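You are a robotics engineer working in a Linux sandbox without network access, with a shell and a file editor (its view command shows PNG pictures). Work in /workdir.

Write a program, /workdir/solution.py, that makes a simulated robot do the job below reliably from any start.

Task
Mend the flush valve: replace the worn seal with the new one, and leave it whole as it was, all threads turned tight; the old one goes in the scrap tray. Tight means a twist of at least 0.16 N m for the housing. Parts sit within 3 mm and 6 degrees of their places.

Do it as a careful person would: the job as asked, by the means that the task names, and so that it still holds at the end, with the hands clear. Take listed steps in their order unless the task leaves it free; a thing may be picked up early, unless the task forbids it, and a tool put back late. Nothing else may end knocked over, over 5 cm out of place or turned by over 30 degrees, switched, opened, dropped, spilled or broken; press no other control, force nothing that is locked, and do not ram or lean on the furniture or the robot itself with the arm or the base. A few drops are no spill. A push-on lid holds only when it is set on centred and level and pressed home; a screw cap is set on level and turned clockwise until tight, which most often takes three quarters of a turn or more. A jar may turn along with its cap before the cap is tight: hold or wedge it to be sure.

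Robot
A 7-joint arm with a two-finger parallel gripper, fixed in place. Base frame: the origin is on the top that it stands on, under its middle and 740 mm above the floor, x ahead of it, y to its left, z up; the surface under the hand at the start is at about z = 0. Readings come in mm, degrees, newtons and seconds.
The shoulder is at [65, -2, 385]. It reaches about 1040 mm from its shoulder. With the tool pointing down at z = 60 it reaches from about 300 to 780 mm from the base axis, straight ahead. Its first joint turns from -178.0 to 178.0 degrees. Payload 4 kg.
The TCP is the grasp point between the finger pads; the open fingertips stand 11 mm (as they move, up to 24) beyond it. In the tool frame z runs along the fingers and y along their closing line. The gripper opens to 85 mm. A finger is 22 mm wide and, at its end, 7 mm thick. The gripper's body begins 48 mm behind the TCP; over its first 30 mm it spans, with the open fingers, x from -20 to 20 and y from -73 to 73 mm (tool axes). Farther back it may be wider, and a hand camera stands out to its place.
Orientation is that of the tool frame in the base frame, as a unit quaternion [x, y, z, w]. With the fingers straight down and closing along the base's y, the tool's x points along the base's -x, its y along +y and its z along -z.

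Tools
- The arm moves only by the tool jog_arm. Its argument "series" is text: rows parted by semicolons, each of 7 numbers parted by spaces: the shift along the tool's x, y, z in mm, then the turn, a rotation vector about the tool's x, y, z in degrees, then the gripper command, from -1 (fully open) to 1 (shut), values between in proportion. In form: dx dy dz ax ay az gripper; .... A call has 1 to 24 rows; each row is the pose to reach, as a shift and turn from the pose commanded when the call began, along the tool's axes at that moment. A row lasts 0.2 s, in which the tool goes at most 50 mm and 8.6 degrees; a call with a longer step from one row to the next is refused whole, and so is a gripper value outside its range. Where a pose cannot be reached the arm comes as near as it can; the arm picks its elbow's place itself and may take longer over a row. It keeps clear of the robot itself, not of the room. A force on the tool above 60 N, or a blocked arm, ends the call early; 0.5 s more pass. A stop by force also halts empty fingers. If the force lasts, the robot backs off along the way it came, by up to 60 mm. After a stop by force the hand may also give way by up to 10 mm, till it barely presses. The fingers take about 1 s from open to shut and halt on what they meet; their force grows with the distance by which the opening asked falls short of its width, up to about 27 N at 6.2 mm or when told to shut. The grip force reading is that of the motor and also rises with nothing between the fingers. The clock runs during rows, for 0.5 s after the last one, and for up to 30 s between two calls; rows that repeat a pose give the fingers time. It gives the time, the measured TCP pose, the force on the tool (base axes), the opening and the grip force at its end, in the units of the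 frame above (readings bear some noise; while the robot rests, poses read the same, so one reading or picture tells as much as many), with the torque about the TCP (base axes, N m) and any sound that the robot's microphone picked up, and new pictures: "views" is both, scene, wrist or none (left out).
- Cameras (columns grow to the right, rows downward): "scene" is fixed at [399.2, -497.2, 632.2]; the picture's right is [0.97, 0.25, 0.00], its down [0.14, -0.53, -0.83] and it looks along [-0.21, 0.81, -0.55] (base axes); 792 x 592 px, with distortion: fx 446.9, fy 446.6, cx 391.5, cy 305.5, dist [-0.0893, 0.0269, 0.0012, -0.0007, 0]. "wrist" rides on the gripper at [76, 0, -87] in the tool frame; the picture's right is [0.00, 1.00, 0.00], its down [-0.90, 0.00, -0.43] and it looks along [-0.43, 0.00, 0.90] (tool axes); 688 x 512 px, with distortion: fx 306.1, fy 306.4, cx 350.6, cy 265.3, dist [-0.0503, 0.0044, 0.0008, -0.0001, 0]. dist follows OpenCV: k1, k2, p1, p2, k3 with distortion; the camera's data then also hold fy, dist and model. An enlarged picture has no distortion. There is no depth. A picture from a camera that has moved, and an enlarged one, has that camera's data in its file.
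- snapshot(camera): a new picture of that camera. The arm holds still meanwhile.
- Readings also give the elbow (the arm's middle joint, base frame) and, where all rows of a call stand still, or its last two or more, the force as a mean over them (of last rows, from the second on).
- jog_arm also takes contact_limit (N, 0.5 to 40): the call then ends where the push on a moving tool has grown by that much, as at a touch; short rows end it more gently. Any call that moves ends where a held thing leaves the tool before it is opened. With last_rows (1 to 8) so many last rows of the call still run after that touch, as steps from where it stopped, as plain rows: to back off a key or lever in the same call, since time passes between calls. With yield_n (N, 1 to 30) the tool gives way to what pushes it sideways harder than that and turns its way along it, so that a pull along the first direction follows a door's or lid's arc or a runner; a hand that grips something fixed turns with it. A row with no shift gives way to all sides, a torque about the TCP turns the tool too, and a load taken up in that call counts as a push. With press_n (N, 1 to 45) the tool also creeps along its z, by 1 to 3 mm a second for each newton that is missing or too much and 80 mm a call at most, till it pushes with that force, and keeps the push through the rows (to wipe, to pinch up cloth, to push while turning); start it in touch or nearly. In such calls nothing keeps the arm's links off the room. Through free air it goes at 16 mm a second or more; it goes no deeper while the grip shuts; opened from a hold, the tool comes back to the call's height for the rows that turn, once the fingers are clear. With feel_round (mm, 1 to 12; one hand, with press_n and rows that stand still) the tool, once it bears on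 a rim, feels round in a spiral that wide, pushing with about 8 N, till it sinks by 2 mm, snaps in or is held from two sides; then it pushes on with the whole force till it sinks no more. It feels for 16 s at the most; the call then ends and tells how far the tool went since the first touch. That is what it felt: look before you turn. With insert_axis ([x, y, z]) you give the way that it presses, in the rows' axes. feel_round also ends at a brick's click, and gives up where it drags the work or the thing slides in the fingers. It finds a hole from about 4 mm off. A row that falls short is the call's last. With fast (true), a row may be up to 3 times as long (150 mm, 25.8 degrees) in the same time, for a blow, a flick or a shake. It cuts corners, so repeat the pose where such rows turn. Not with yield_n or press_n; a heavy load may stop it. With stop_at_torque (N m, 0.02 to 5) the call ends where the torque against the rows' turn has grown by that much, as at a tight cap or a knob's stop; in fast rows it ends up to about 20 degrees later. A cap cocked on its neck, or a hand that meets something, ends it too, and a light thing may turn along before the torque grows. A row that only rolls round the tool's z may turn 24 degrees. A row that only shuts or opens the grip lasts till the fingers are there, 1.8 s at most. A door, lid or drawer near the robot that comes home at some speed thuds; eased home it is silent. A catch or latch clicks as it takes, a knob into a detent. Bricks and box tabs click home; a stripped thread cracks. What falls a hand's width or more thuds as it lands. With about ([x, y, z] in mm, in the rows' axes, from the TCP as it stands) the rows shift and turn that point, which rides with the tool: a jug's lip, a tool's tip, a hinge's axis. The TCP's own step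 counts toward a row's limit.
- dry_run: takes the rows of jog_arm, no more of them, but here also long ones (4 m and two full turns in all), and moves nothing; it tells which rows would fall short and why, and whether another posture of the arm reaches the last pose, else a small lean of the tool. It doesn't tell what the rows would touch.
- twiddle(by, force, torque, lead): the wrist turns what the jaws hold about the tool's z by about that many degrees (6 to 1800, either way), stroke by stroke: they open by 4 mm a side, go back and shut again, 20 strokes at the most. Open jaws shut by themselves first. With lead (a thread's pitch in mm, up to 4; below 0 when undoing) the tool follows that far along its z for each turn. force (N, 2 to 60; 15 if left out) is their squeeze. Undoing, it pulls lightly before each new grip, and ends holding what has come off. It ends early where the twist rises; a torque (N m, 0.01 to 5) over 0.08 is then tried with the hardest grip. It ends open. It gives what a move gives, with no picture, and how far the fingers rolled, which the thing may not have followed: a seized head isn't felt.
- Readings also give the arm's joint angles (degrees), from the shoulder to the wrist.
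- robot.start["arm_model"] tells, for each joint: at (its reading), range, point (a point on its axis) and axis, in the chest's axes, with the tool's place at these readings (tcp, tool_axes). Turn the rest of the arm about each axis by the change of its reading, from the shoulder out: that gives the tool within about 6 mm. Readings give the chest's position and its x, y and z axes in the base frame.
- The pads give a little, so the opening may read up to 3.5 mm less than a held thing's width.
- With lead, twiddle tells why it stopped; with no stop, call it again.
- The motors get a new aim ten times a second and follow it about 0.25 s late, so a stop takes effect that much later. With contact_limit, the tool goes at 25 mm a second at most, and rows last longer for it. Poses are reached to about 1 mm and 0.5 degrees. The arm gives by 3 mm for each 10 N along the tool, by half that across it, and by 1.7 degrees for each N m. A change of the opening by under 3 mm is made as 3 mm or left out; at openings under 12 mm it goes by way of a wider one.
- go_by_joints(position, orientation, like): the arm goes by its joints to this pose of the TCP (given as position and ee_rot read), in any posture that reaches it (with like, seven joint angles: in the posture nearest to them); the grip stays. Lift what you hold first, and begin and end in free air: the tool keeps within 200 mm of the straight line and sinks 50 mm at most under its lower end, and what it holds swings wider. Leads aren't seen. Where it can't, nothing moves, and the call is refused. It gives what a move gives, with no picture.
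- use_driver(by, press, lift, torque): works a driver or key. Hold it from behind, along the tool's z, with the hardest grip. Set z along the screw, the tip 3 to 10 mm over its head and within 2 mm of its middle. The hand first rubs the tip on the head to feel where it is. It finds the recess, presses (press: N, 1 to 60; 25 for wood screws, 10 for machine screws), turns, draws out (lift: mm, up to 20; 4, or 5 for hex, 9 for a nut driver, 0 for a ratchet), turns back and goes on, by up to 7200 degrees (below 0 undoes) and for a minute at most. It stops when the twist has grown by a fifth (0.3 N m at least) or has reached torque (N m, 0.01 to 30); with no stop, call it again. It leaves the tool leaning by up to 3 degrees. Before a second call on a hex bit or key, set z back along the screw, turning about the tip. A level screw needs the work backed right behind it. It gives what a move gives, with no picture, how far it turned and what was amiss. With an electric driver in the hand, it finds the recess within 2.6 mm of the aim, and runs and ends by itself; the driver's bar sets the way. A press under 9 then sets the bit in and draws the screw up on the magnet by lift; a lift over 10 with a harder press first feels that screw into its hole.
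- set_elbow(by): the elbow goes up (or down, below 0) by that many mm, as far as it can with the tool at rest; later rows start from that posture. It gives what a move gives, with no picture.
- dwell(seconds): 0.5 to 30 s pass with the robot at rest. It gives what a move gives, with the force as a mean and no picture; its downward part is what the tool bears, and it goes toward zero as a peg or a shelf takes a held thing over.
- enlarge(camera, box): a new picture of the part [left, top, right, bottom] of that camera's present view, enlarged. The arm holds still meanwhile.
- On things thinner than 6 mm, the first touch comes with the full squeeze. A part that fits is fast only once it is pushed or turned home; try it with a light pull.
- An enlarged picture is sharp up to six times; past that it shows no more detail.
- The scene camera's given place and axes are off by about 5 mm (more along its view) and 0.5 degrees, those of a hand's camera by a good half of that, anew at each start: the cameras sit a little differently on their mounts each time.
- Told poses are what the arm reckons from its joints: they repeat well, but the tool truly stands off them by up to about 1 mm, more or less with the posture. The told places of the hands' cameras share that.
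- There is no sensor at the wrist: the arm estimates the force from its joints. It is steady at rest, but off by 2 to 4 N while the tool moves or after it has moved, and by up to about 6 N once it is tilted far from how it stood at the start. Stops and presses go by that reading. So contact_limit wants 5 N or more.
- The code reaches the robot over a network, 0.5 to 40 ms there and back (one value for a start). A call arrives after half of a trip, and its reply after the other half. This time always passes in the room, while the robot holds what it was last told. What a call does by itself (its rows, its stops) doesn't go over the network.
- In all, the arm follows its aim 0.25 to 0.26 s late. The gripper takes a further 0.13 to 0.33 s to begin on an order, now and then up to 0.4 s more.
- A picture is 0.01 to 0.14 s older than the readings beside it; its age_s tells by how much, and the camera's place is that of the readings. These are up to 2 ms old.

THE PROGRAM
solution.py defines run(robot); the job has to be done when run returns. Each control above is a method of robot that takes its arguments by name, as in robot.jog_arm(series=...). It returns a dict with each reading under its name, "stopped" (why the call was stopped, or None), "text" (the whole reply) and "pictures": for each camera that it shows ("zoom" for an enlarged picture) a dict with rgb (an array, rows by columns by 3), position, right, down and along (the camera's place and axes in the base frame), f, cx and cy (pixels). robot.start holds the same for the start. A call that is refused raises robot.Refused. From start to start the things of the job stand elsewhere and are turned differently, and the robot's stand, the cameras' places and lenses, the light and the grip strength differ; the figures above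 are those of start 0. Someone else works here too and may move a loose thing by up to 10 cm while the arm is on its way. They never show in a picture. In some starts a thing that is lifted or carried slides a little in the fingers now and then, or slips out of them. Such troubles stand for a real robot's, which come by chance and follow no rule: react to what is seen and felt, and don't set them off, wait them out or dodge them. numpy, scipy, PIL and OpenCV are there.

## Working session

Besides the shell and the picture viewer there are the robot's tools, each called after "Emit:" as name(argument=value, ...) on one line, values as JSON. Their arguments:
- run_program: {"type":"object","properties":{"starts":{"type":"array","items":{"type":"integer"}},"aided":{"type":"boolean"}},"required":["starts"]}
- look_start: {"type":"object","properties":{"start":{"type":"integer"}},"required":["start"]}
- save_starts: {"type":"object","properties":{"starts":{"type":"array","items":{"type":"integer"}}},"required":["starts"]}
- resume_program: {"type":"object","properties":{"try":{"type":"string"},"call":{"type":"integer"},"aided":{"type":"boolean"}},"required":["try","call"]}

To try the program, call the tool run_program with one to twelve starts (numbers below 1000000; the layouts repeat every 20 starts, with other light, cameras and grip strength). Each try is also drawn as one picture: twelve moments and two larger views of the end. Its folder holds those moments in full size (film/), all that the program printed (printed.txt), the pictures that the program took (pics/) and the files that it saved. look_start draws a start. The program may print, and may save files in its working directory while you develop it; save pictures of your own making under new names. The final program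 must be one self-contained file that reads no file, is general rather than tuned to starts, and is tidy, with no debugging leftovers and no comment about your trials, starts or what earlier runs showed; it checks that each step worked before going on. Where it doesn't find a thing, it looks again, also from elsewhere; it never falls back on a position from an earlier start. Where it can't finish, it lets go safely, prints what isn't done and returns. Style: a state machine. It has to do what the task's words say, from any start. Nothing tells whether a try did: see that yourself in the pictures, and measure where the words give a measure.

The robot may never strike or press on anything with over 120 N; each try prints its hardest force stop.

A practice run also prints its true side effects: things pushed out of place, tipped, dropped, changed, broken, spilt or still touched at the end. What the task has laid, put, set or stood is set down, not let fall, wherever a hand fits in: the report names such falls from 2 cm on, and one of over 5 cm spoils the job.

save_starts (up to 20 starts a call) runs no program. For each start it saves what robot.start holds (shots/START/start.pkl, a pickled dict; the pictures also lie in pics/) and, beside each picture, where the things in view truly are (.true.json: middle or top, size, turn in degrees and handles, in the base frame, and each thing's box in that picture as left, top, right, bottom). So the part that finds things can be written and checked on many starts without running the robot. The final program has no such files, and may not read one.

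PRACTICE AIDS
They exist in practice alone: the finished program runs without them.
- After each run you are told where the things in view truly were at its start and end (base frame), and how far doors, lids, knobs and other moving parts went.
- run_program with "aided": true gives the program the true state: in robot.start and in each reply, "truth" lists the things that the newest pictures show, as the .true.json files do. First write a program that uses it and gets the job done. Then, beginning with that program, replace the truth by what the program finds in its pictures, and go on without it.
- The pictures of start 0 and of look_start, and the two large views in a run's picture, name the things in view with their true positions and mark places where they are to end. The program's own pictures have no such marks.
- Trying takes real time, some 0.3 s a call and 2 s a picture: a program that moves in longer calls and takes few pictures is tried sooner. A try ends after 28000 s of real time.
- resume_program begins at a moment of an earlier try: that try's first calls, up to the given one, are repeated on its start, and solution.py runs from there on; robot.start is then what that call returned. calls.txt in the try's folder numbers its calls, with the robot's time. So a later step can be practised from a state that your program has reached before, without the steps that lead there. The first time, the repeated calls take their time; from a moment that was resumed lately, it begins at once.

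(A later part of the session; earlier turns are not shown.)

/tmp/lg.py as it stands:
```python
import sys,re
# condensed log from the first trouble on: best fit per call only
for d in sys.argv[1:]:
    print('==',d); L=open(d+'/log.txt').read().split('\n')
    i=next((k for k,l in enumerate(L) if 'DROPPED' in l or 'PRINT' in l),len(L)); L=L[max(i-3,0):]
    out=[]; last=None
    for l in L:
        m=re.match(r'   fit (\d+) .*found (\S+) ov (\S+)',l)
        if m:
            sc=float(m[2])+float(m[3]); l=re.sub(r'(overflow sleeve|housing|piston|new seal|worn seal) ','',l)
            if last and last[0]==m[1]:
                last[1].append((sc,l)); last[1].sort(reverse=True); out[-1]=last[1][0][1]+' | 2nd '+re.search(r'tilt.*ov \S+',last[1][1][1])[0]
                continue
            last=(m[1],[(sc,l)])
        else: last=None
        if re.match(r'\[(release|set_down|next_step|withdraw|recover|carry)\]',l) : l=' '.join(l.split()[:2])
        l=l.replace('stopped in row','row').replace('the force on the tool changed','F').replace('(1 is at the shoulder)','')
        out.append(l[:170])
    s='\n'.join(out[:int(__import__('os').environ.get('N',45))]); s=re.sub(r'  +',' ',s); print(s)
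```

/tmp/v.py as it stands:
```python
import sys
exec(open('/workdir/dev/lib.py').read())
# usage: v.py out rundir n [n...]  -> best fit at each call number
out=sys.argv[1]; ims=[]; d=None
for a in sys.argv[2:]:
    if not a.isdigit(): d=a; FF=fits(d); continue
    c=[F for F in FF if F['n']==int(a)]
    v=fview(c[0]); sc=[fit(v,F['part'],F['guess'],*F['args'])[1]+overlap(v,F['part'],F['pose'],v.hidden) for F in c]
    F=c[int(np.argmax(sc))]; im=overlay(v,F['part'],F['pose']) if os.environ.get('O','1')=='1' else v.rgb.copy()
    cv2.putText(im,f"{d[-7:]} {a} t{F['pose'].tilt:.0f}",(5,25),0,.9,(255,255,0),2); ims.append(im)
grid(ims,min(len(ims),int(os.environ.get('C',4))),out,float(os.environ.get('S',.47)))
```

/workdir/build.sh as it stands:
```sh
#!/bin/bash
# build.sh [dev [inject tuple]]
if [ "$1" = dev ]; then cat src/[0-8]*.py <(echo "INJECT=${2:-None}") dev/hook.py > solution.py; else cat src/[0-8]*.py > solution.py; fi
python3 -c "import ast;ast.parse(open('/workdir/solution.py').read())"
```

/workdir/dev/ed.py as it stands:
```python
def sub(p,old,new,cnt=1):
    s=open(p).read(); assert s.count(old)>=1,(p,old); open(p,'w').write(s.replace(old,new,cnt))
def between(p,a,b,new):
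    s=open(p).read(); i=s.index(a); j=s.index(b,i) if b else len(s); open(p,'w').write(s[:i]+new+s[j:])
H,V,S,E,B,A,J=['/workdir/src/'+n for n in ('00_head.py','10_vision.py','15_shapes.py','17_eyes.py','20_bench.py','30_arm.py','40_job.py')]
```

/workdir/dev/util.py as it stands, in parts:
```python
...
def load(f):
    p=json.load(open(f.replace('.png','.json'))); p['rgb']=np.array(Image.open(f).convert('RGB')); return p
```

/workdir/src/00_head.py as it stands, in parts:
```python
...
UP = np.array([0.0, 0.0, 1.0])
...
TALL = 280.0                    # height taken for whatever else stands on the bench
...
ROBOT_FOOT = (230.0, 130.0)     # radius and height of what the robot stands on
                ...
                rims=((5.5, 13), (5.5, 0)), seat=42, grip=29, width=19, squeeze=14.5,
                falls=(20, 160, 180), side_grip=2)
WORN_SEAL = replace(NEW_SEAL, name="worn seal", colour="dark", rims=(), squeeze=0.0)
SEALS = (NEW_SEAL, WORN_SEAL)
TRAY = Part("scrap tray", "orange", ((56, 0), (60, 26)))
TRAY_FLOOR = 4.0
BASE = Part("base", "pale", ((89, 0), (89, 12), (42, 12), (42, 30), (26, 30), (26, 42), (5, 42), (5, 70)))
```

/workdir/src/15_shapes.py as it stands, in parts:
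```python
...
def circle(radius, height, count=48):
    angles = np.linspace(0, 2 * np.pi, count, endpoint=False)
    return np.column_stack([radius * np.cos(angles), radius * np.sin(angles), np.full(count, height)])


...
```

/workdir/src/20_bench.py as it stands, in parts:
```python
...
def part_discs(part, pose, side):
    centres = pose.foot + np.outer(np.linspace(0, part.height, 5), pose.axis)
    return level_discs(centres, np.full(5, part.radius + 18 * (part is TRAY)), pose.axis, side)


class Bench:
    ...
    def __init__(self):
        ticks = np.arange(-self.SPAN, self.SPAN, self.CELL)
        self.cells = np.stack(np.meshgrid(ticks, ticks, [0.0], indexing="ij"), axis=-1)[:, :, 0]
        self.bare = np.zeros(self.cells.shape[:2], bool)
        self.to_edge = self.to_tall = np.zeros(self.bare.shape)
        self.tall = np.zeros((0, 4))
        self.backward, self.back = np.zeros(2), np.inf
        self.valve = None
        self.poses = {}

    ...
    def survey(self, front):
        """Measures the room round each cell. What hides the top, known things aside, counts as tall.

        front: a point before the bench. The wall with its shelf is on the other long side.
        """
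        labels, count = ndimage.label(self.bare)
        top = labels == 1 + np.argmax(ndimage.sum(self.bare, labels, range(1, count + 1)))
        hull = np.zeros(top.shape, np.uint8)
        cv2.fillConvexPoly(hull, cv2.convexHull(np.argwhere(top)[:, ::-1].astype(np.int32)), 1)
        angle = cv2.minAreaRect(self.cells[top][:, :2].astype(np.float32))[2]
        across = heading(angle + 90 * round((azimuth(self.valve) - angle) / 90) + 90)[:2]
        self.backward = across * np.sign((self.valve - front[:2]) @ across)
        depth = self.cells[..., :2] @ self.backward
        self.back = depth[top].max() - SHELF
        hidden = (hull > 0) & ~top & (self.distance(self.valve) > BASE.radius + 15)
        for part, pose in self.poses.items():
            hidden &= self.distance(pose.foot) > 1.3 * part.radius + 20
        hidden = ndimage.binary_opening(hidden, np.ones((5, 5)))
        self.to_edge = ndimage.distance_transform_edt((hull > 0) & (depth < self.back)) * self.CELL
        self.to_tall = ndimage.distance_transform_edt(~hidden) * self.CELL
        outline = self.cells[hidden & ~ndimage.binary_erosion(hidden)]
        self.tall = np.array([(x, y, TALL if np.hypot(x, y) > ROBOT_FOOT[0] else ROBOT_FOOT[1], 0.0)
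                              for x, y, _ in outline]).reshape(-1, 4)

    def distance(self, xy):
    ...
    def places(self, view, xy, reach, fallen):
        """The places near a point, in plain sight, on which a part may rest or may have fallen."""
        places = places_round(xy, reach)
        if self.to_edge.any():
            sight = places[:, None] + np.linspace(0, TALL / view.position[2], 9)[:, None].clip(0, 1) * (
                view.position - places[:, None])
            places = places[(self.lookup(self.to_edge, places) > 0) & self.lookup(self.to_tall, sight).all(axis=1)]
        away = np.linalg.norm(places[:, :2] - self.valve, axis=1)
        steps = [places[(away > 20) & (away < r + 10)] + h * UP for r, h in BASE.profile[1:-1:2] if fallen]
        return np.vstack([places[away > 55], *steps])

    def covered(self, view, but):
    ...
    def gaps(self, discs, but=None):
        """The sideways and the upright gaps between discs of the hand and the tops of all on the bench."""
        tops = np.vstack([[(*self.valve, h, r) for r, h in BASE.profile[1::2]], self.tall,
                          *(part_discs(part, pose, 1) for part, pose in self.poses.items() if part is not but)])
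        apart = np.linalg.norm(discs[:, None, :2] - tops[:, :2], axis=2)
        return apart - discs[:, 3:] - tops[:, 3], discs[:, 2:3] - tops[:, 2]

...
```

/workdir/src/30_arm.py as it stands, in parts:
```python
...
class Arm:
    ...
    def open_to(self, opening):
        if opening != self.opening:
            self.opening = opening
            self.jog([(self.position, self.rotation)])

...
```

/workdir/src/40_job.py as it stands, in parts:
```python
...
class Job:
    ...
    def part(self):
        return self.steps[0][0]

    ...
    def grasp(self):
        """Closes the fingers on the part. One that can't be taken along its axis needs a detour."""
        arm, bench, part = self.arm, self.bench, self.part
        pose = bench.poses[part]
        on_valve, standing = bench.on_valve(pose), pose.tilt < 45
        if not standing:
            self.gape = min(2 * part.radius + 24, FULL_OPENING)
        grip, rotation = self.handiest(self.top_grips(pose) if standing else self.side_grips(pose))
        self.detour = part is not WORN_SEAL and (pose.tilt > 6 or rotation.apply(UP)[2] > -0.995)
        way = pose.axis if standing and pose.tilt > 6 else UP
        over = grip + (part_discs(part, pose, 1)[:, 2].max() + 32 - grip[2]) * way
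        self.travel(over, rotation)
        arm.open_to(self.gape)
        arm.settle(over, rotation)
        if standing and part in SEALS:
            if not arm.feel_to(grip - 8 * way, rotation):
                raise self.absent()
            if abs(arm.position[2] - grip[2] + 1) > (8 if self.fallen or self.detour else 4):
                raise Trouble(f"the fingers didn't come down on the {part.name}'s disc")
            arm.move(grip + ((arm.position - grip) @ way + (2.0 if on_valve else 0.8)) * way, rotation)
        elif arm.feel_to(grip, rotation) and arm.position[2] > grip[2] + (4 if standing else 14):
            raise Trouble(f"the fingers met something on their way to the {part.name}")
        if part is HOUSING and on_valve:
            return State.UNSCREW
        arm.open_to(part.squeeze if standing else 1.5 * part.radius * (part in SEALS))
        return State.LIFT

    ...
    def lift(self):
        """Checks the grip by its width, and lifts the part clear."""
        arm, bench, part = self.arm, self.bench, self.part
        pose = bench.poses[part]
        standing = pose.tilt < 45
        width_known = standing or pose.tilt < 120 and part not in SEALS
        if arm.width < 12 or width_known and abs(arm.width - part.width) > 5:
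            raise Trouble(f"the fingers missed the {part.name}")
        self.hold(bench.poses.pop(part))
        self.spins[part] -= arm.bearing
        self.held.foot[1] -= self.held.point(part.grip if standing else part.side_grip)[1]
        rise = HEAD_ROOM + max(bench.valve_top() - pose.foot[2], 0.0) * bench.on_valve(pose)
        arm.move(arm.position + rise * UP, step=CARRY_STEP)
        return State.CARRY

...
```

```bash
cd /workdir; N=44 python3 /tmp/lg.py runs/041_start9 | tail -36 | cut -c1-130; O=0 C=4 S=0.47 python3 /tmp/v.py pics/a.png runs/041_start13 166 runs/041_start4 149 245 runs/041_start18 $(grep -A9 "^\[approach\].*worn" runs/041_start18/log.txt | grep -m1 "fit.*tilt 1[0-9][0-9]" | awk '{print $2}')
```

```text
[release] 117
[approach] 120 t=153.6 piston [390.0 29.7 184.9] w 84.7 j7 3.6
 fit 124 [390.2 30.7 69.4] moved [1.2 3.5 0.4] tilt 0.9 az -78 found 0.90 ov 0.83
[next_step] 124
[approach] 124 t=156.5 worn seal [391.0 30.7 203.2] w 84.7 j7 -62.4
[grasp] 127 t=159.8 worn seal [499.9 103.8 114.7] w 84.7 j7 -27.6
 ! 131 163.9 [500.4, 104.6, 69.5] row 5: F 29.6
[lift] 133 t=165.9 worn seal [500.6 104.4 71.5] w 18.8 j7 -27.2
[carry] 134
 DROPPED worn seal [554.7 87.0 111.7]
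PRINT carry: injected
[recover] 137
[search] 140 t=172.6 worn seal [554.8 86.3 243.9] w 85.3 j7 -22.8
 fit 143 [502.9 103.9 53.9] moved [ 2.4 -0.4 -6.6] tilt 5.4 az -162 found 0.62 ov 0.25 | 2nd tilt 3.8 az -152 found 0.56 ov 0.25
[approach] 146 t=182.5 worn seal [614.8 96.7 430.6] w 85.3 j7 -2.1
[approach] 150 t=188.8 worn seal [538.6 94.0 97.3] w 85.3 j7 105.7
 fit 157 [549.2 138.2 5.6] moved [ 0.7 1.0 -3.4] tilt 150.7 az -138 found 0.28 ov 0.65 | 2nd tilt 156.1 az -50 found 0.30 ov 0.58
PRINT approach: the worn seal isn't where it was
[recover] 157
[search] 161 t=209.6 worn seal [548.0 137.0 243.7] w 85.3 j7 -112.1
 fit 164 [502.6 103.7 54.2] moved [ 2.0 -0.6 -6.3] tilt 4.9 az -162 found 0.57 ov 0.25 | 2nd tilt 3.2 az -158 found 0.51 ov 0.26
[approach] 167 t=222.0 worn seal [607.2 152.2 427.6] w 85.3 j7 0.9
[approach] 171 t=225.6 worn seal [540.7 96.8 123.3] w 85.3 j7 5.3
[approach] 176 t=235.1 worn seal [448.3 138.5 92.9] w 85.3 j7 99.7
 fit 183 [549.6 138.3 5.1] moved [-0.3 0.6 -4.1] tilt 151.2 az -142 found 0.30 ov 0.67 | 2nd tilt 162.8 az -65 found 0.31 ov 0.60
PRINT approach: the worn seal isn't where it was
[recover] 183
[search] 187 t=257.3 worn seal [547.0 137.9 244.6] w 85.3 j7 -110.5
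 fit 190 [502.8 103.9 54.5] moved [ 2.3 -0.4 -6.0] tilt 5.3 az -161 found 0.60 ov 0.25 | 2nd tilt 4.0 az -151 found 0.57 ov 0.25
[approach] 193 t=270.1 worn seal [605.9 153.5 429.5] w 85.3 j7 2.2
[approach] 197 t=274.4 worn seal [540.2 94.3 114.6] w 85.3 j7 -16.3
 fit 203 [450.4 141.7 21.5] moved [-0.6 2.0 0.4] tilt 159.8 az -33 found 0.43 ov 0.51 | 2nd tilt 160.2 az -85 found 0.37 ov 0.49
[grasp] 203 t=285.5 worn seal [447.5 141.9 85.9] w 85.3 j7 90.7
[lift] 212 t=297.7 worn seal [448.9 142.5 39.0] w 35.1 j7 96.1
[carry] 213
[set_down] 219
```

View /workdir/pics/a.png

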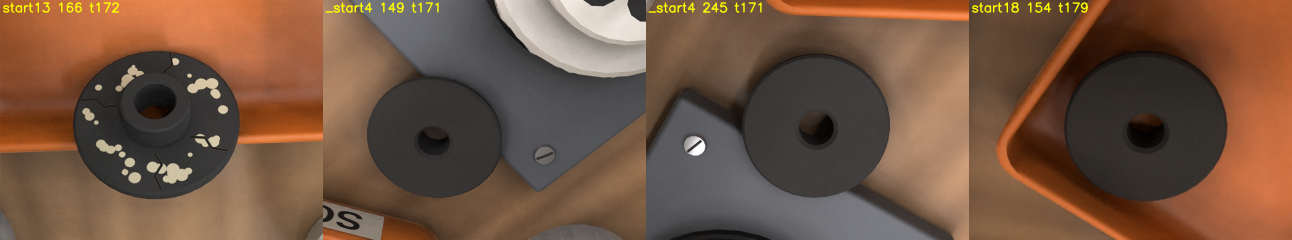

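```bash
cd /workdir; cat > /tmp/pl.py <<'EOF'
import pickle,sys,numpy as np,cv2
ims=[]
for d in sys.argv[1:]:
    b=pickle.load(open(d+'/bench.pkl','rb')); v=b['valve']; i,j=np.round((v+1100)/10).astype(int)
    m=b['bare'][i-13:i+14,j-13:j+14]; im=cv2.resize((m*200).astype(np.uint8),None,fx=6,fy=6,interpolation=0); im=cv2.cvtColor(im,8)
    c=np.array([81,81])+((v+1100)/10-[i,j])[::-1]*6; yaw=45 if abs(v[1])>200 else 0
    box=cv2.boxPoints(((c[0],c[1]),(110*.6,140*.6),-yaw)); cv2.polylines(im,[box.astype(np.int32)],True,(0,0,255)); cv2.circle(im,tuple(c.astype(int)),int(89*.6),(0,255,0)); ims.append(im)
cv2.imwrite('pics/a.png',np.vstack([np.hstack(ims[:6]),np.hstack(ims[6:12])]))
EOF
python3 /tmp/pl.py runs/039_*
```

```text
(no output)
```

View /workdir/pics/a.png

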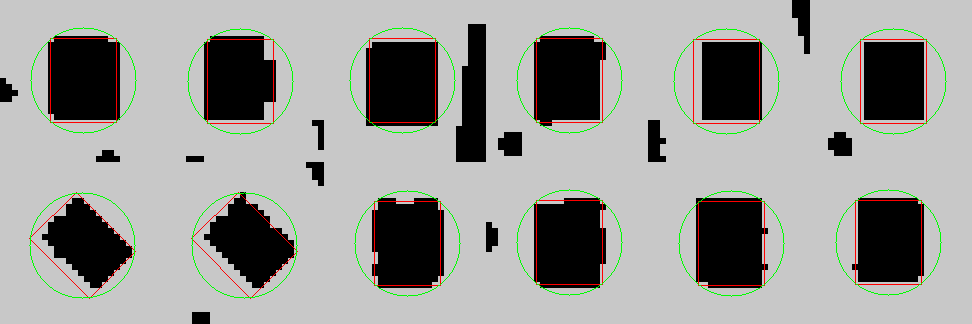

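```bash
cd /workdir; grep -h "^\[lift\].*new seal" runs/03[6-9]_*/log.txt | sed 's/.* w //' | awk '{print $1}' | sort -n | tr '\n' ' '; echo; grep -h "^\[insert\].*new seal" runs/03[6-9]_*/log.txt | sed 's/.* w //' | awk '{print $1}' | sort -n | tr '\n' ' '; echo;  grep -h "^\[lift\].*worn seal" runs/03[6-9]_*/log.txt | sed 's/.* w //' | awk '{print $1}' | sort -n | tr '\n' ' '
cat > /tmp/e.py <<'EOF'
exec(open('/workdir/dev/ed.py').read())
sub(H,"falls=(20, 160, 180)","falls=(20, 50, 130, 160, 180)")
sub(H,'''TRAY_FLOOR = 4.0
''','''TRAY_FLOOR = 4.0
PLATE = (140.0, 110.0, 12.0)    # of the valve's base, square to the bench
''')
sub(B,"self.tall = np.zeros((0, 4))","self.fixed = np.zeros((0, 4))")
sub(B,'''        self.tall = np.array([(x, y, TALL if np.hypot(x, y) > ROBOT_FOOT[0] else ROBOT_FOOT[1], 0.0)
                              for x, y, _ in outline]).reshape(-1, 4)
''','''        tall = [(x, y, TALL if np.hypot(x, y) > ROBOT_FOOT[0] else ROBOT_FOOT[1], 0.0) for x, y, _ in outline]
        offsets = product(*(np.arange(5 - side / 2, side / 2, 10) for side in PLATE[:2]))
        plate = [(*self.valve + a * across[::-1] * [1, -1] + b * across, PLATE[2], 5.0) for a, b in offsets]
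        self.fixed = np.array(tall + plate + [(*self.valve, h, r) for r, h in BASE.profile[3::2]])
''')
sub(B,'''        tops = np.vstack([[(*self.valve, h, r) for r, h in BASE.profile[1::2]], self.tall,
                          *(part_discs(part, pose, 1) for part, pose in self.poses.items() if part is not but)])
''','''        loose = [part_discs(part, pose, 1) for part, pose in self.poses.items() if part is not but]
        tops = np.vstack([self.fixed, *loose])
''')
sub(B,'''        steps = [places[(away > 20) & (away < r + 10)] + h * UP for r, h in BASE.profile[1:-1:2] if fallen]
        return np.vstack([places[away > 55], *steps])
''','''        if not fallen:
            return places[away > 55]
        steps = [places[(away > 20) & (away < r + 10)] + h * UP for r, h in BASE.profile[1:-1:2]]
        by_tray = np.linalg.norm((places - self.poses[TRAY].foot)[:, :2], axis=1) < TRAY.radius + 10
        return np.vstack([places[away > 55], *steps, places[by_tray] + TRAY.height / 2 * UP])
''')
sub(J,"arm.open_to(part.squeeze if standing else 1.5 * part.radius * (part in SEALS))","arm.open_to(part.squeeze)")
sub(J,"if arm.width < 12 or width_known","if arm.width < max(part.squeeze + 1, 12) or width_known")
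EOF
python3 /tmp/e.py; ./build.sh dev "(2,[3],(0.05,1.0),'stop')"; N=50 python3 /tmp/lg.py runs/041_start10 | tail -12 | cut -c1-200;  N=70 python3 /tmp/lg.py runs/041_start12 | cut -c1-120 | grep -v "^\[search\|^\[recover"
```

```text
15.1 15.2 16.0 16.1 16.1 16.3 16.4 16.4 16.5 16.6 16.7 17.7 18.3 18.5 18.5 18.7 18.7 18.7 18.7 18.7 18.8 18.8 18.8 18.8 18.8 18.8 18.9 18.9 18.9 18.9 18.9 18.9 18.9 18.9 18.9 
14.7 14.8 14.9 16.0 16.1 16.1 16.1 16.3 16.4 16.4 16.6 16.7 17.7 18.3 18.5 18.5 18.7 18.7 18.7 18.7 18.8 18.8 18.8 18.8 18.8 18.8 18.9 18.9 18.9 18.9 18.9 18.9 18.9 18.9 18.9 
18.7 18.7 18.7 18.7 18.7 18.7 18.7 18.7 18.7 18.7 18.8 18.8 18.8 18.8 18.8 18.8 18.8 18.8 18.8 18.8 18.9 18.9 18.9 18.9 18.9 18.9 18.9 18.9 18.9 18.9 18.9 18.9 18.9 18.9  ! 179 213.6 [416.3, 610.3, 32.6] row 15: F 18.8
[release] 179
[verify] 182 t=217.5 worn seal [416.1 610.7 62.9] w 85.1 j7 -5.2
[next_step] 183
[withdraw] 183
 ! 184 221.1 [414.2, 609.4, 287.2] time: 221.1
position: [414.2, 609.4, 287.2]
ee_rot: [0.887, 0.463, 0.002, 0.0]
contact_for 85.1
PRINT withdraw: the arm didn't get where it was sent
cpu 6.6942587289999995

== runs/041_start12
[lift] 143 t=180.4 worn seal [550.9 54.0 71.6] w 18.7 j7 -15.0
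[carry] 144
 SOUND 148 heard: thud
 DROPPED worn seal [702.6 54.8 115.1]
PRINT carry: injected
 fit 154 [553.2 54.2 51.0] moved [ 3.1 -0.1 2.5] tilt 2.2 az -47 found 0.52 ov 0.26 | 2nd tilt 2.8 az 165 found 0.52 ov 
[approach] 157 t=199.5 worn seal [667.2 51.9 429.3] w 85.0 j7 -1.8
 fit 161 [665.8 52.6 -1.0] moved [ 0.1 -0.6 -10.1] tilt 168.5 az -84 found 1.00 ov 0.85 | 2nd tilt 169.4 az -14 found 1.
[grasp] 161 t=202.1 worn seal [663.7 48.0 149.1] w 85.0 j7 46.1
[lift] 170 t=213.1 worn seal [661.8 51.1 28.8] w 35.5 j7 38.4
[carry] 171
[set_down] 177
[release] 178
[verify] 181 t=226.1 worn seal [859.4 53.1 62.4] w 85.0 j7 -11.7
PRINT verify: the worn seal doesn't sit right in the scrap tray
 fit 189 [553.4 54.3 51.6] moved [ 3.3 -0.1 3.1] tilt 2.5 az -62 found 0.58 ov 0.25 | 2nd tilt 1.5 az -119 found 0.55 ov
[approach] 192 t=243.0 worn seal [669.4 42.8 430.2] w 85.0 j7 3.0
 fit 196 [667.6 54.1 -0.8] moved [ 1.2 -0.7 -9.8] tilt 169.2 az 3 found 1.00 ov 0.85 | 2nd tilt 169.7 az -44 found 1.00 
[grasp] 196 t=245.9 worn seal [658.4 50.5 146.8] w 85.0 j7 61.9
[lift] 206 t=258.0 worn seal [663.7 51.2 29.1] w 34.7 j7 53.2
 ! 207 258.8 [662.2, 51.6, 38.3] row 1: the held thing left the tool; the commanded pose is now the measured one 34.7
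PRINT lift: the part slipped out of the fingers
 fit 214 [552.4 54.0 51.2] moved [ 2.3 -0.3 2.7] tilt 2.1 az -38 found 0.56 ov 0.25 | 2nd tilt 1.7 az 164 found 0.54 ov 
[approach] 217 t=276.0 worn seal [667.9 52.0 430.5] w 84.6 j7 4.3
 fit 221 [668.2 55.1 6.5] moved [-2.0 -0.5 -0.0] tilt 0.0 az -156 found 0.94 ov 0.87 | 2nd tilt 174.1 az -106 found 0.73
[grasp] 221 t=279.9 worn seal [674.5 51.4 146.1] w 84.6 j7 -32.0
 ! 230 293.2 [673.2, 51.2, 29.8] row 6: F 29.6
[lift] 232 t=295.2 worn seal [673.7 49.7 30.8] w 18.7 j7 -29.3
[carry] 233
[carry] 241
 ! 244 305.5 [730.1, 41.2, 323.8] row 7: the held thing left the tool; the commanded pose is now the measured one 0.0
 SOUND 244 heard: thud, thud
PRINT carry: the part slipped out of the fingers
 fit 250 [550.8 54.6 47.9] moved [ 0.8 0.2 -0.6] tilt 1.9 az -180 found 0.56 ov 0.27 | 2nd tilt 1.9 az 167 found 0.54 ov
[approach] 253 t=320.4 worn seal [669.0 37.2 430.1] w 85.0 j7 5.1
[approach] 257 t=327.5 worn seal [614.7 84.2 98.9] w 85.0 j7 -75.6
 fit 263 [502.2 90.0 4.2] moved [ 1.1 0.8 -4.9] tilt 151.2 az -67 found 0.27 ov 0.62 | 2nd tilt 28.3 az 146 found 0.24 o
PRINT approach: the worn seal isn't where it was
 fit 270 [551.8 54.3 48.6] moved [1.7 0.0 0.1] tilt 2.0 az -179 found 0.56 ov 0.25 | 2nd tilt 5.8 az -176 found 0.52 ov 
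[approach] 273 t=358.9 worn seal [553.0 100.9 430.8] w 85.0 j7 0.7
[approach] 277 t=365.5 worn seal [611.6 88.0 99.4] w 85.0 j7 -67.7
[approach] 282 t=375.2 worn seal [500.1 88.1 92.1] w 85.0 j7 -30.5
 fit 288 [615.9 92.3 18.6] moved [ 2.4 0.2 12.1] tilt 0.4 az -150 found 0.96 ov 0.63 | 2nd tilt 175.9 az -99 found 0.69 
[grasp] 288 t=382.1 worn seal [610.8 90.7 93.7] w 85.0 j7 -107.0
 ! 297 392.6 [616.0, 92.2, 39.7] row 5: F 30.4
[lift] 299 t=395.5 worn seal [615.9 92.3 41.1] w 14.8 j7 -105.9
[carry] 300
[set_down] 306
 ! 309 409.0 [843.1, 37.5, 39.0] row 15: F 14.8
[release] 309
[verify] 312 t=412.6 worn seal [841.9 36.9 69.0] w 85.0 j7 5.6
[next_step] 313
[withdraw] 313
cpu 32.516804138000005
```

```bash
cd /workdir; cat > /tmp/e.py <<'EOF'
exec(open('/workdir/dev/ed.py').read())
sub(J,"if arm.width < max(part.squeeze + 1, 12) or width_known","if arm.width < 12 or width_known")
EOF
python3 /tmp/e.py; ./build.sh dev "(2,[3],(0.05,0.7),'stop')"
```

```text
(no output)
```

Emit:
run_program(starts=[13,4,9,12,18,5,6,8])

```text
start 13: the program ran to its end; ended at 236 s after 186 calls; force stops 0; side effects: none; picture: runs/042_start13/film.png
truly, at the start (base frame, mm): new seal middle [439.0, -30.0, 7.0], turned -53.0 degrees; piston middle [450.0, 105.0, 115.0], turned 0.0 degrees; overflow sleeve middle [450.0, 105.0, 174.0], turned 0.0 degrees; housing middle [450.0, 105.0, 90.0], turned 0.0 degrees; worn seal middle [450.0, 105.0, 49.0], turned 0.0 degrees; scrap top [670.0, 80.0, 4.0], turned -95.0 degrees
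truly, at the end (base frame, mm): new seal middle [439.0, -30.0, 7.0], turned -53.0 degrees; piston middle [559.0, 9.0, 69.0], turned 0.0 degrees; blue float middle [559.0, 9.0, 57.0], turned 0.0 degrees; green float middle [559.0, 9.0, 80.0], turned 0.0 degrees; overflow sleeve middle [329.0, 150.0, 25.0], turned 0.0 degrees; housing middle [580.0, 170.0, 60.0], turned -171.0 degrees; worn seal middle [668.0, 84.0, 11.0], turned -27.0 degrees; scrap top [671.0, 80.0, 4.0], turned -95.0 degrees; scrap tray middle [671.0, 80.0, 13.0], turned -95.0 degrees; leaflet middle [662.0, 377.0, 133.0], turned -10.0 degrees
DROPPED worn seal [599.1  86.7 111.7]
carry: injected

start 4: the program ran to its end; ended at 329 s after 247 calls; force stops 0; side effects: none; picture: runs/042_start4/film.png
truly, at the start (base frame, mm): new seal middle [520.0, -129.0, 7.0], turned -93.0 degrees; piston middle [500.0, 5.0, 115.0], turned 0.0 degrees; overflow sleeve middle [500.0, 5.0, 174.0], turned 0.0 degrees; housing middle [500.0, 5.0, 90.0], turned 0.0 degrees; worn seal middle [500.0, 5.0, 49.0], turned 0.0 degrees; scrap top [682.0, 25.0, 4.0], turned -60.0 degrees; leaflet middle [529.0, 313.0, 133.0], turned 6.0 degrees
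truly, at the end (base frame, mm): new seal middle [520.0, -129.0, 7.0], turned -93.0 degrees; piston middle [379.0, -110.0, 69.0], turned 0.0 degrees; blue float middle [379.0, -110.0, 57.0], turned 0.0 degrees; green float middle [379.0, -110.0, 80.0], turned 0.0 degrees; overflow sleeve middle [372.0, 9.0, 25.0], turned 0.0 degrees; housing middle [589.0, 110.0, 60.0], turned -109.0 degrees; worn seal middle [663.0, 16.0, 11.0], turned 49.0 degrees; scrap top [666.0, 16.0, 4.0], turned -61.0 degrees; scrap tray middle [666.0, 16.0, 13.0], turned -61.0 degrees; leaflet middle [529.0, 313.0, 133.0], turned 6.0 degrees
DROPPED worn seal [555.6  10.8 111.6]
carry: injected
lift: the fingers missed the worn seal
grasp: the fingers didn't come down on the worn seal's disc

start 9: the program ran to its end; ended at 225 s after 171 calls; force stops 0; side effects: none; picture: runs/042_start9/film.png
truly, at the start (base frame, mm): new seal middle [606.0, 16.0, 7.0], turned -132.0 degrees; piston middle [500.0, 105.0, 115.0], turned 0.0 degrees; overflow sleeve middle [500.0, 105.0, 174.0], turned 0.0 degrees; housing middle [500.0, 105.0, 90.0], turned 0.0 degrees; worn seal middle [500.0, 105.0, 49.0], turned 0.0 degrees; scrap top [785.0, 15.0, 4.0], turned 129.0 degrees; leaflet middle [688.0, 359.0, 133.0], turned -6.0 degrees
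truly, at the end (base frame, mm): new seal middle [606.0, 16.0, 7.0], turned -132.0 degrees; piston middle [430.0, -10.0, 69.0], turned 0.0 degrees; blue float middle [430.0, -9.0, 57.0], turned 0.0 degrees; green float middle [430.0, -9.0, 80.0], turned 0.0 degrees; overflow sleeve middle [370.0, 101.0, 25.0], turned 0.0 degrees; housing middle [639.0, 140.0, 60.0], turned -170.0 degrees; worn seal middle [780.0, 20.0, 11.0], turned 99.0 degrees; scrap top [787.0, 15.0, 4.0], turned 129.0 degrees; scrap tray middle [787.0, 15.0, 13.0], turned 129.0 degrees; leaflet middle [688.0, 359.0, 133.0], turned -6.0 degrees
DROPPED worn seal [678.9  45.2 112.3]
carry: injected

start 12: the program ran to its end; ended at 244 s after 193 calls; force stops 0; side effects: none; picture: runs/042_start12/film.png
truly, at the start (base frame, mm): new seal middle [715.0, -52.0, 7.0], turned -129.0 degrees; piston middle [550.0, 55.0, 115.0], turned 0.0 degrees; overflow sleeve middle [550.0, 55.0, 174.0], turned 0.0 degrees; housing middle [550.0, 55.0, 90.0], turned 0.0 degrees; worn seal middle [550.0, 55.0, 49.0], turned 0.0 degrees; scrap top [865.0, 57.0, 4.0], turned -22.0 degrees
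truly, at the end (base frame, mm): new seal middle [715.0, -52.0, 7.0], turned -129.0 degrees; piston middle [480.0, -58.0, 69.0], turned -4.0 degrees; blue float middle [480.0, -58.0, 57.0], turned -4.0 degrees; green float middle [480.0, -59.0, 80.0], turned -4.0 degrees; overflow sleeve middle [421.0, 50.0, 25.0], turned 0.0 degrees; housing middle [670.0, 130.0, 60.0], turned -170.0 degrees; worn seal middle [875.0, 58.0, 11.0], turned 166.0 degrees; scrap top [866.0, 58.0, 4.0], turned -22.0 degrees; scrap tray middle [866.0, 58.0, 13.0], turned -22.0 degrees
carry: the piston has shifted in the fingers
DROPPED worn seal [666.9  55.4 134.7]
carry: injected

start 18: the program ran to its end; ended at 410 s after 265 calls; force stops 0; side effects: none; picture: runs/042_start18/film.png
truly, at the start (base frame, mm): new seal middle [452.0, -16.0, 7.0], turned 164.0 degrees; piston middle [500.0, 105.0, 115.0], turned 0.0 degrees; overflow sleeve middle [500.0, 105.0, 174.0], turned 0.0 degrees; housing middle [500.0, 105.0, 90.0], turned 0.0 degrees; worn seal middle [500.0, 105.0, 49.0], turned 0.0 degrees; scrap top [665.0, 122.0, 4.0], turned -27.0 degrees; scrap tray middle [665.0, 122.0, 13.0], turned -27.0 degrees
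truly, at the end (base frame, mm): new seal middle [452.0, -16.0, 7.0], turned 164.0 degrees; piston middle [420.0, 210.0, 69.0], turned 0.0 degrees; blue float middle [420.0, 210.0, 57.0], turned 0.0 degrees; green float middle [420.0, 210.0, 80.0], turned 0.0 degrees; overflow sleeve middle [370.0, 110.0, 25.0], turned 20.0 degrees; housing middle [600.0, 10.0, 60.0], turned -140.0 degrees; worn seal middle [573.0, 105.0, 18.0], turned 8.0 degrees; scrap top [666.0, 122.0, 4.0], turned -27.0 degrees; scrap tray middle [666.0, 122.0, 13.0], turned -27.0 degrees; leaflet middle [530.0, 389.0, 133.0], turned -2.0 degrees
DROPPED worn seal [593.6 114.9 111.1]
carry: injected
grasp: the fingers met something on their way to the worn seal
grasp: the fingers met something on their way to the worn seal
grasp: the fingers met something on their way to the worn seal
Not done: worn seal in the scrap tray

start 5: the program ran to its end; ended at 236 s after 183 calls; force stops 0; side effects: none; picture: runs/042_start5/film.png
truly, at the start (base frame, mm): new seal middle [642.0, -14.0, 7.0], turned -25.0 degrees; piston middle [500.0, 55.0, 115.0], turned 0.0 degrees; overflow sleeve middle [500.0, 55.0, 174.0], turned 0.0 degrees; housing middle [500.0, 55.0, 90.0], turned 0.0 degrees; worn seal middle [500.0, 55.0, 49.0], turned 0.0 degrees; scrap top [839.0, 87.0, 4.0], turned 19.0 degrees
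truly, at the end (base frame, mm): new seal middle [642.0, -14.0, 7.0], turned -25.0 degrees; piston middle [499.0, -79.0, 69.0], turned 0.0 degrees; blue float middle [499.0, -78.0, 57.0], turned 0.0 degrees; green float middle [499.0, -78.0, 80.0], turned 0.0 degrees; overflow sleeve middle [380.0, 100.0, 25.0], turned 0.0 degrees; housing middle [380.0, -21.0, 60.0], turned -169.0 degrees; worn seal middle [842.0, 104.0, 11.0], turned -56.0 degrees; scrap top [836.0, 95.0, 4.0], turned 20.0 degrees; scrap tray middle [836.0, 95.0, 13.0], turned 20.0 degrees; leaflet middle [740.0, 327.0, 133.0], turned 17.0 degrees
DROPPED worn seal [636.2  68.6 111.0]
carry: injected

start 6: the program ran to its end; ended at 524 s after 379 calls; force stops 0; side effects: none; picture: runs/042_start6/film.png
truly, at the start (base frame, mm): new seal middle [675.0, -53.0, 7.0], turned 51.0 degrees; piston middle [550.0, 105.0, 115.0], turned 0.0 degrees; overflow sleeve middle [550.0, 105.0, 174.0], turned 0.0 degrees; housing middle [550.0, 105.0, 90.0], turned 0.0 degrees; worn seal middle [550.0, 105.0, 49.0], turned 0.0 degrees; scrap top [805.0, 7.0, 4.0], turned 167.0 degrees
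truly, at the end (base frame, mm): new seal middle [675.0, -53.0, 7.0], turned 51.0 degrees; piston middle [814.0, 128.0, 22.0], turned -82.0 degrees; blue float middle [803.0, 126.0, 23.0], turned -82.0 degrees; green float middle [825.0, 129.0, 23.0], turned -82.0 degrees; overflow sleeve middle [420.0, 101.0, 25.0], turned 0.0 degrees; housing middle [470.0, -9.0, 60.0], turned -110.0 degrees; worn seal middle [810.0, 2.0, 11.0], turned 152.0 degrees; scrap top [805.0, 3.0, 4.0], turned 166.0 degrees; scrap tray middle [805.0, 3.0, 13.0], turned 166.0 degrees; leaflet middle [669.0, 290.0, 133.0], turned -6.0 degrees
DROPPED worn seal [603.0  84.6 182.0]
carry: injected
grasp: the fingers met something on their way to the worn seal
grasp: the fingers met something on their way to the worn seal
lift: the fingers missed the worn seal
grasp: the fingers met something on their way to the worn seal
grasp: the part slipped out of the fingers
approach: the worn seal isn't where it was
lift: the fingers missed the worn seal
lift: the fingers missed the worn seal

start 8: the program ran to its end; ended at 297 s after 222 calls; force stops 0; side effects: none; picture: runs/042_start8/film.png
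truly, at the start (base frame, mm): new seal middle [697.0, 65.0, 7.0], turned 107.0 degrees; piston middle [500.0, 105.0, 115.0], turned 0.0 degrees; overflow sleeve middle [500.0, 105.0, 174.0], turned 0.0 degrees; housing middle [500.0, 105.0, 90.0], turned 0.0 degrees; worn seal middle [500.0, 105.0, 49.0], turned 0.0 degrees; scrap top [623.0, -44.0, 4.0], turned -168.0 degrees; leaflet middle [513.0, 339.0, 133.0], turned 15.0 degrees
truly, at the end (base frame, mm): new seal middle [697.0, 65.0, 7.0], turned 107.0 degrees; piston middle [610.0, 160.0, 69.0], turned -5.0 degrees; blue float middle [610.0, 160.0, 57.0], turned 10.0 degrees; green float middle [610.0, 161.0, 80.0], turned 9.0 degrees; overflow sleeve middle [371.0, 91.0, 25.0], turned 0.0 degrees; housing middle [431.0, -20.0, 60.0], turned -54.0 degrees; worn seal middle [632.0, -76.0, 14.0], turned -63.0 degrees; scrap top [628.0, -44.0, 4.0], turned -169.0 degrees; scrap tray middle [628.0, -44.0, 13.0], turned -169.0 degrees
lift: the part slipped out of the fingers
DROPPED worn seal [523.4  75.8 111.3]
carry: injected
```

```bash
cd /workdir; N=48 python3 /tmp/lg.py runs/042_start6 | cut -c1-125 | grep -v "^\[search\|^\[recover\|ov 0.2[0-9] |"; N=50 python3 /tmp/lg.py runs/042_start18 | cut -c1-125 | grep -v "^\[search\|^\[recover\|ov 0.2[0-9] |"
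```

```text
== runs/042_start6
 ! 148 180.5 [549.3, 104.5, 69.7] row 5: F 30.4
[lift] 150 t=182.6 worn seal [549.8 104.5 71.7] w 18.8 j7 10.3
[carry] 151
 DROPPED worn seal [603.0 84.6 182.0]
PRINT carry: injected
[approach] 164 t=200.9 worn seal [662.1 92.6 430.5] w 85.3 j7 -0.9
 fit 169 [646.6 84.8 8.5] moved [-1.6 0.2 -0.5] tilt 169.9 az 89 found 0.85 ov 0.72 | 2nd tilt 167.8 az -95 found 0.83 ov 0.7
[grasp] 169 t=206.9 worn seal [632.2 83.5 91.8] w 85.3 j7 -2.0
 ! 179 222.4 [646.5, 84.0, 40.8] row 4: F 70.8
PRINT grasp: the fingers met something on their way to the worn seal
[approach] 188 t=237.5 worn seal [664.4 88.2 429.3] w 84.8 j7 -0.8
 fit 193 [646.5 83.7 8.8] moved [-0.5 0.2 -0.2] tilt 169.9 az -110 found 0.83 ov 0.70 | 2nd tilt 168.5 az -69 found 0.82 ov 0
[grasp] 193 t=242.3 worn seal [630.1 83.4 93.3] w 84.8 j7 -2.6
 ! 203 256.9 [647.2, 85.3, 40.2] row 5: F 70.8
PRINT grasp: the fingers met something on their way to the worn seal
[approach] 212 t=270.7 worn seal [665.6 85.8 429.4] w 84.8 j7 -0.7
 fit 217 [646.2 84.5 17.6] moved [ 3.9 -0.2 -2.0] tilt 14.0 az 167 found 0.49 ov 0.72 | 2nd tilt 132.6 az -18 found 0.38 ov 0
[grasp] 217 t=274.8 worn seal [635.7 87.1 119.8] w 84.8 j7 -21.8
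 ! 226 290.7 [635.2, 82.7, 37.6] row 7: F 30.4
[lift] 228 t=293.1 worn seal [633.9 83.1 37.5] w 0.0 j7 -2.0
PRINT lift: the fingers missed the worn seal
[approach] 238 t=310.1 worn seal [664.6 86.0 429.6] w 85.3 j7 -4.5
 fit 243 [650.2 81.2 8.3] moved [ 1.5 -0.4 -2.8] tilt 168.5 az 168 found 0.85 ov 0.79 | 2nd tilt 176.2 az 135 found 0.84 ov 0
[grasp] 243 t=316.3 worn seal [630.7 79.2 93.3] w 85.3 j7 -16.0
 ! 253 331.9 [651.8, 81.1, 41.3] row 5: F 71.3
PRINT grasp: the fingers met something on their way to the worn seal
[approach] 262 t=346.7 worn seal [666.1 83.5 428.5] w 85.3 j7 -4.3
 fit 267 [651.9 80.3 9.2] moved [ 3.5 -0.6 0.2] tilt 168.2 az -75 found 0.86 ov 0.86 | 2nd tilt 168.2 az -6 found 0.85 ov 0.8
[grasp] 267 t=352.1 worn seal [633.5 86.2 134.5] w 85.3 j7 -41.7
 ! 276 366.4 [651.8, 81.4, 37.8] row 5: F 71.3
 ! 277 368.5 [651.5, 81.5, 38.0] row 1: the held thing left the tool; the commanded pose is now the measured one 0.0
PRINT grasp: the part slipped out of the fingers
== runs/042_start18
 ! 140 176.9 [501.4, 105.9, 69.4] row 5: F 30.0
[lift] 142 t=178.9 worn seal [499.1 104.7 71.5] w 18.8 j7 -15.2
[carry] 143
 DROPPED worn seal [593.6 114.9 111.1]
PRINT carry: injected
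[approach] 155 t=195.8 worn seal [654.1 125.8 429.6] w 84.8 j7 -7.6
[approach] 159 t=203.4 worn seal [538.0 146.2 111.5] w 84.8 j7 35.3
[approach] 164 t=212.1 worn seal [560.4 116.8 105.2] w 84.8 j7 -21.7
 fit 168 [573.4 107.7 19.4] moved [ 2.9 -4.2 -4.4] tilt 130.9 az -86 found 0.59 ov 0.61 | 2nd tilt 49.7 az 105 found 0.50 ov 
[grasp] 168 t=217.6 worn seal [549.4 140.0 101.9] w 84.8 j7 -0.4
 ! 178 235.6 [573.9, 111.4, 45.9] row 8: F 71.1
PRINT grasp: the fingers met something on their way to the worn seal
[approach] 187 t=250.9 worn seal [633.1 117.7 430.3] w 84.8 j7 -7.0
[approach] 191 t=258.4 worn seal [573.1 108.1 107.4] w 84.8 j7 102.0
 fit 197 [570.9 107.7 15.8] moved [ 0.8 -5.1 -7.4] tilt 126.3 az -66 found 0.72 ov 0.64 | 2nd tilt 55.0 az 117 found 0.62 ov 
[grasp] 197 t=269.2 worn seal [550.2 137.3 88.1] w 84.8 j7 14.7
 ! 207 288.2 [571.0, 110.8, 45.8] row 7: F 70.8
PRINT grasp: the fingers met something on their way to the worn seal
[approach] 216 t=303.6 worn seal [630.8 118.2 431.1] w 84.8 j7 -5.0
[approach] 220 t=308.4 worn seal [565.3 110.1 93.6] w 84.8 j7 -32.5
 fit 224 [573.2 109.3 21.0] moved [ 2.0 -4.7 -6.1] tilt 134.4 az -74 found 0.67 ov 0.62 | 2nd tilt 156.5 az -66 found 0.54 ov
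[grasp] 224 t=316.1 worn seal [551.5 136.3 100.7] w 84.8 j7 0.2
 ! 230 333.6 [572.9, 112.7, 47.7] row 8: F 70.8
PRINT grasp: the fingers met something on their way to the worn seal
[approach] 239 t=349.1 worn seal [632.9 120.3 430.1] w 84.8 j7 -7.6
[approach] 243 t=353.4 worn seal [565.1 109.8 104.6] w 84.8 j7 -24.2
[approach] 248 t=363.6 worn seal [448.9 145.2 104.1] w 84.8 j7 84.2
[approach] 253 t=375.2 worn seal [538.9 119.1 114.4] w 85.1 j7 -13.8
[approach] 258 t=387.2 worn seal [448.1 139.1 103.5] w 84.8 j7 83.5
[give_up] 263 t=397.7 worn seal [540.5 115.2 112.9] w 85.1 j7 -12.8
PRINT Not done: worn seal in the scrap tray
[withdraw] 263
cpu 77.654430919
```

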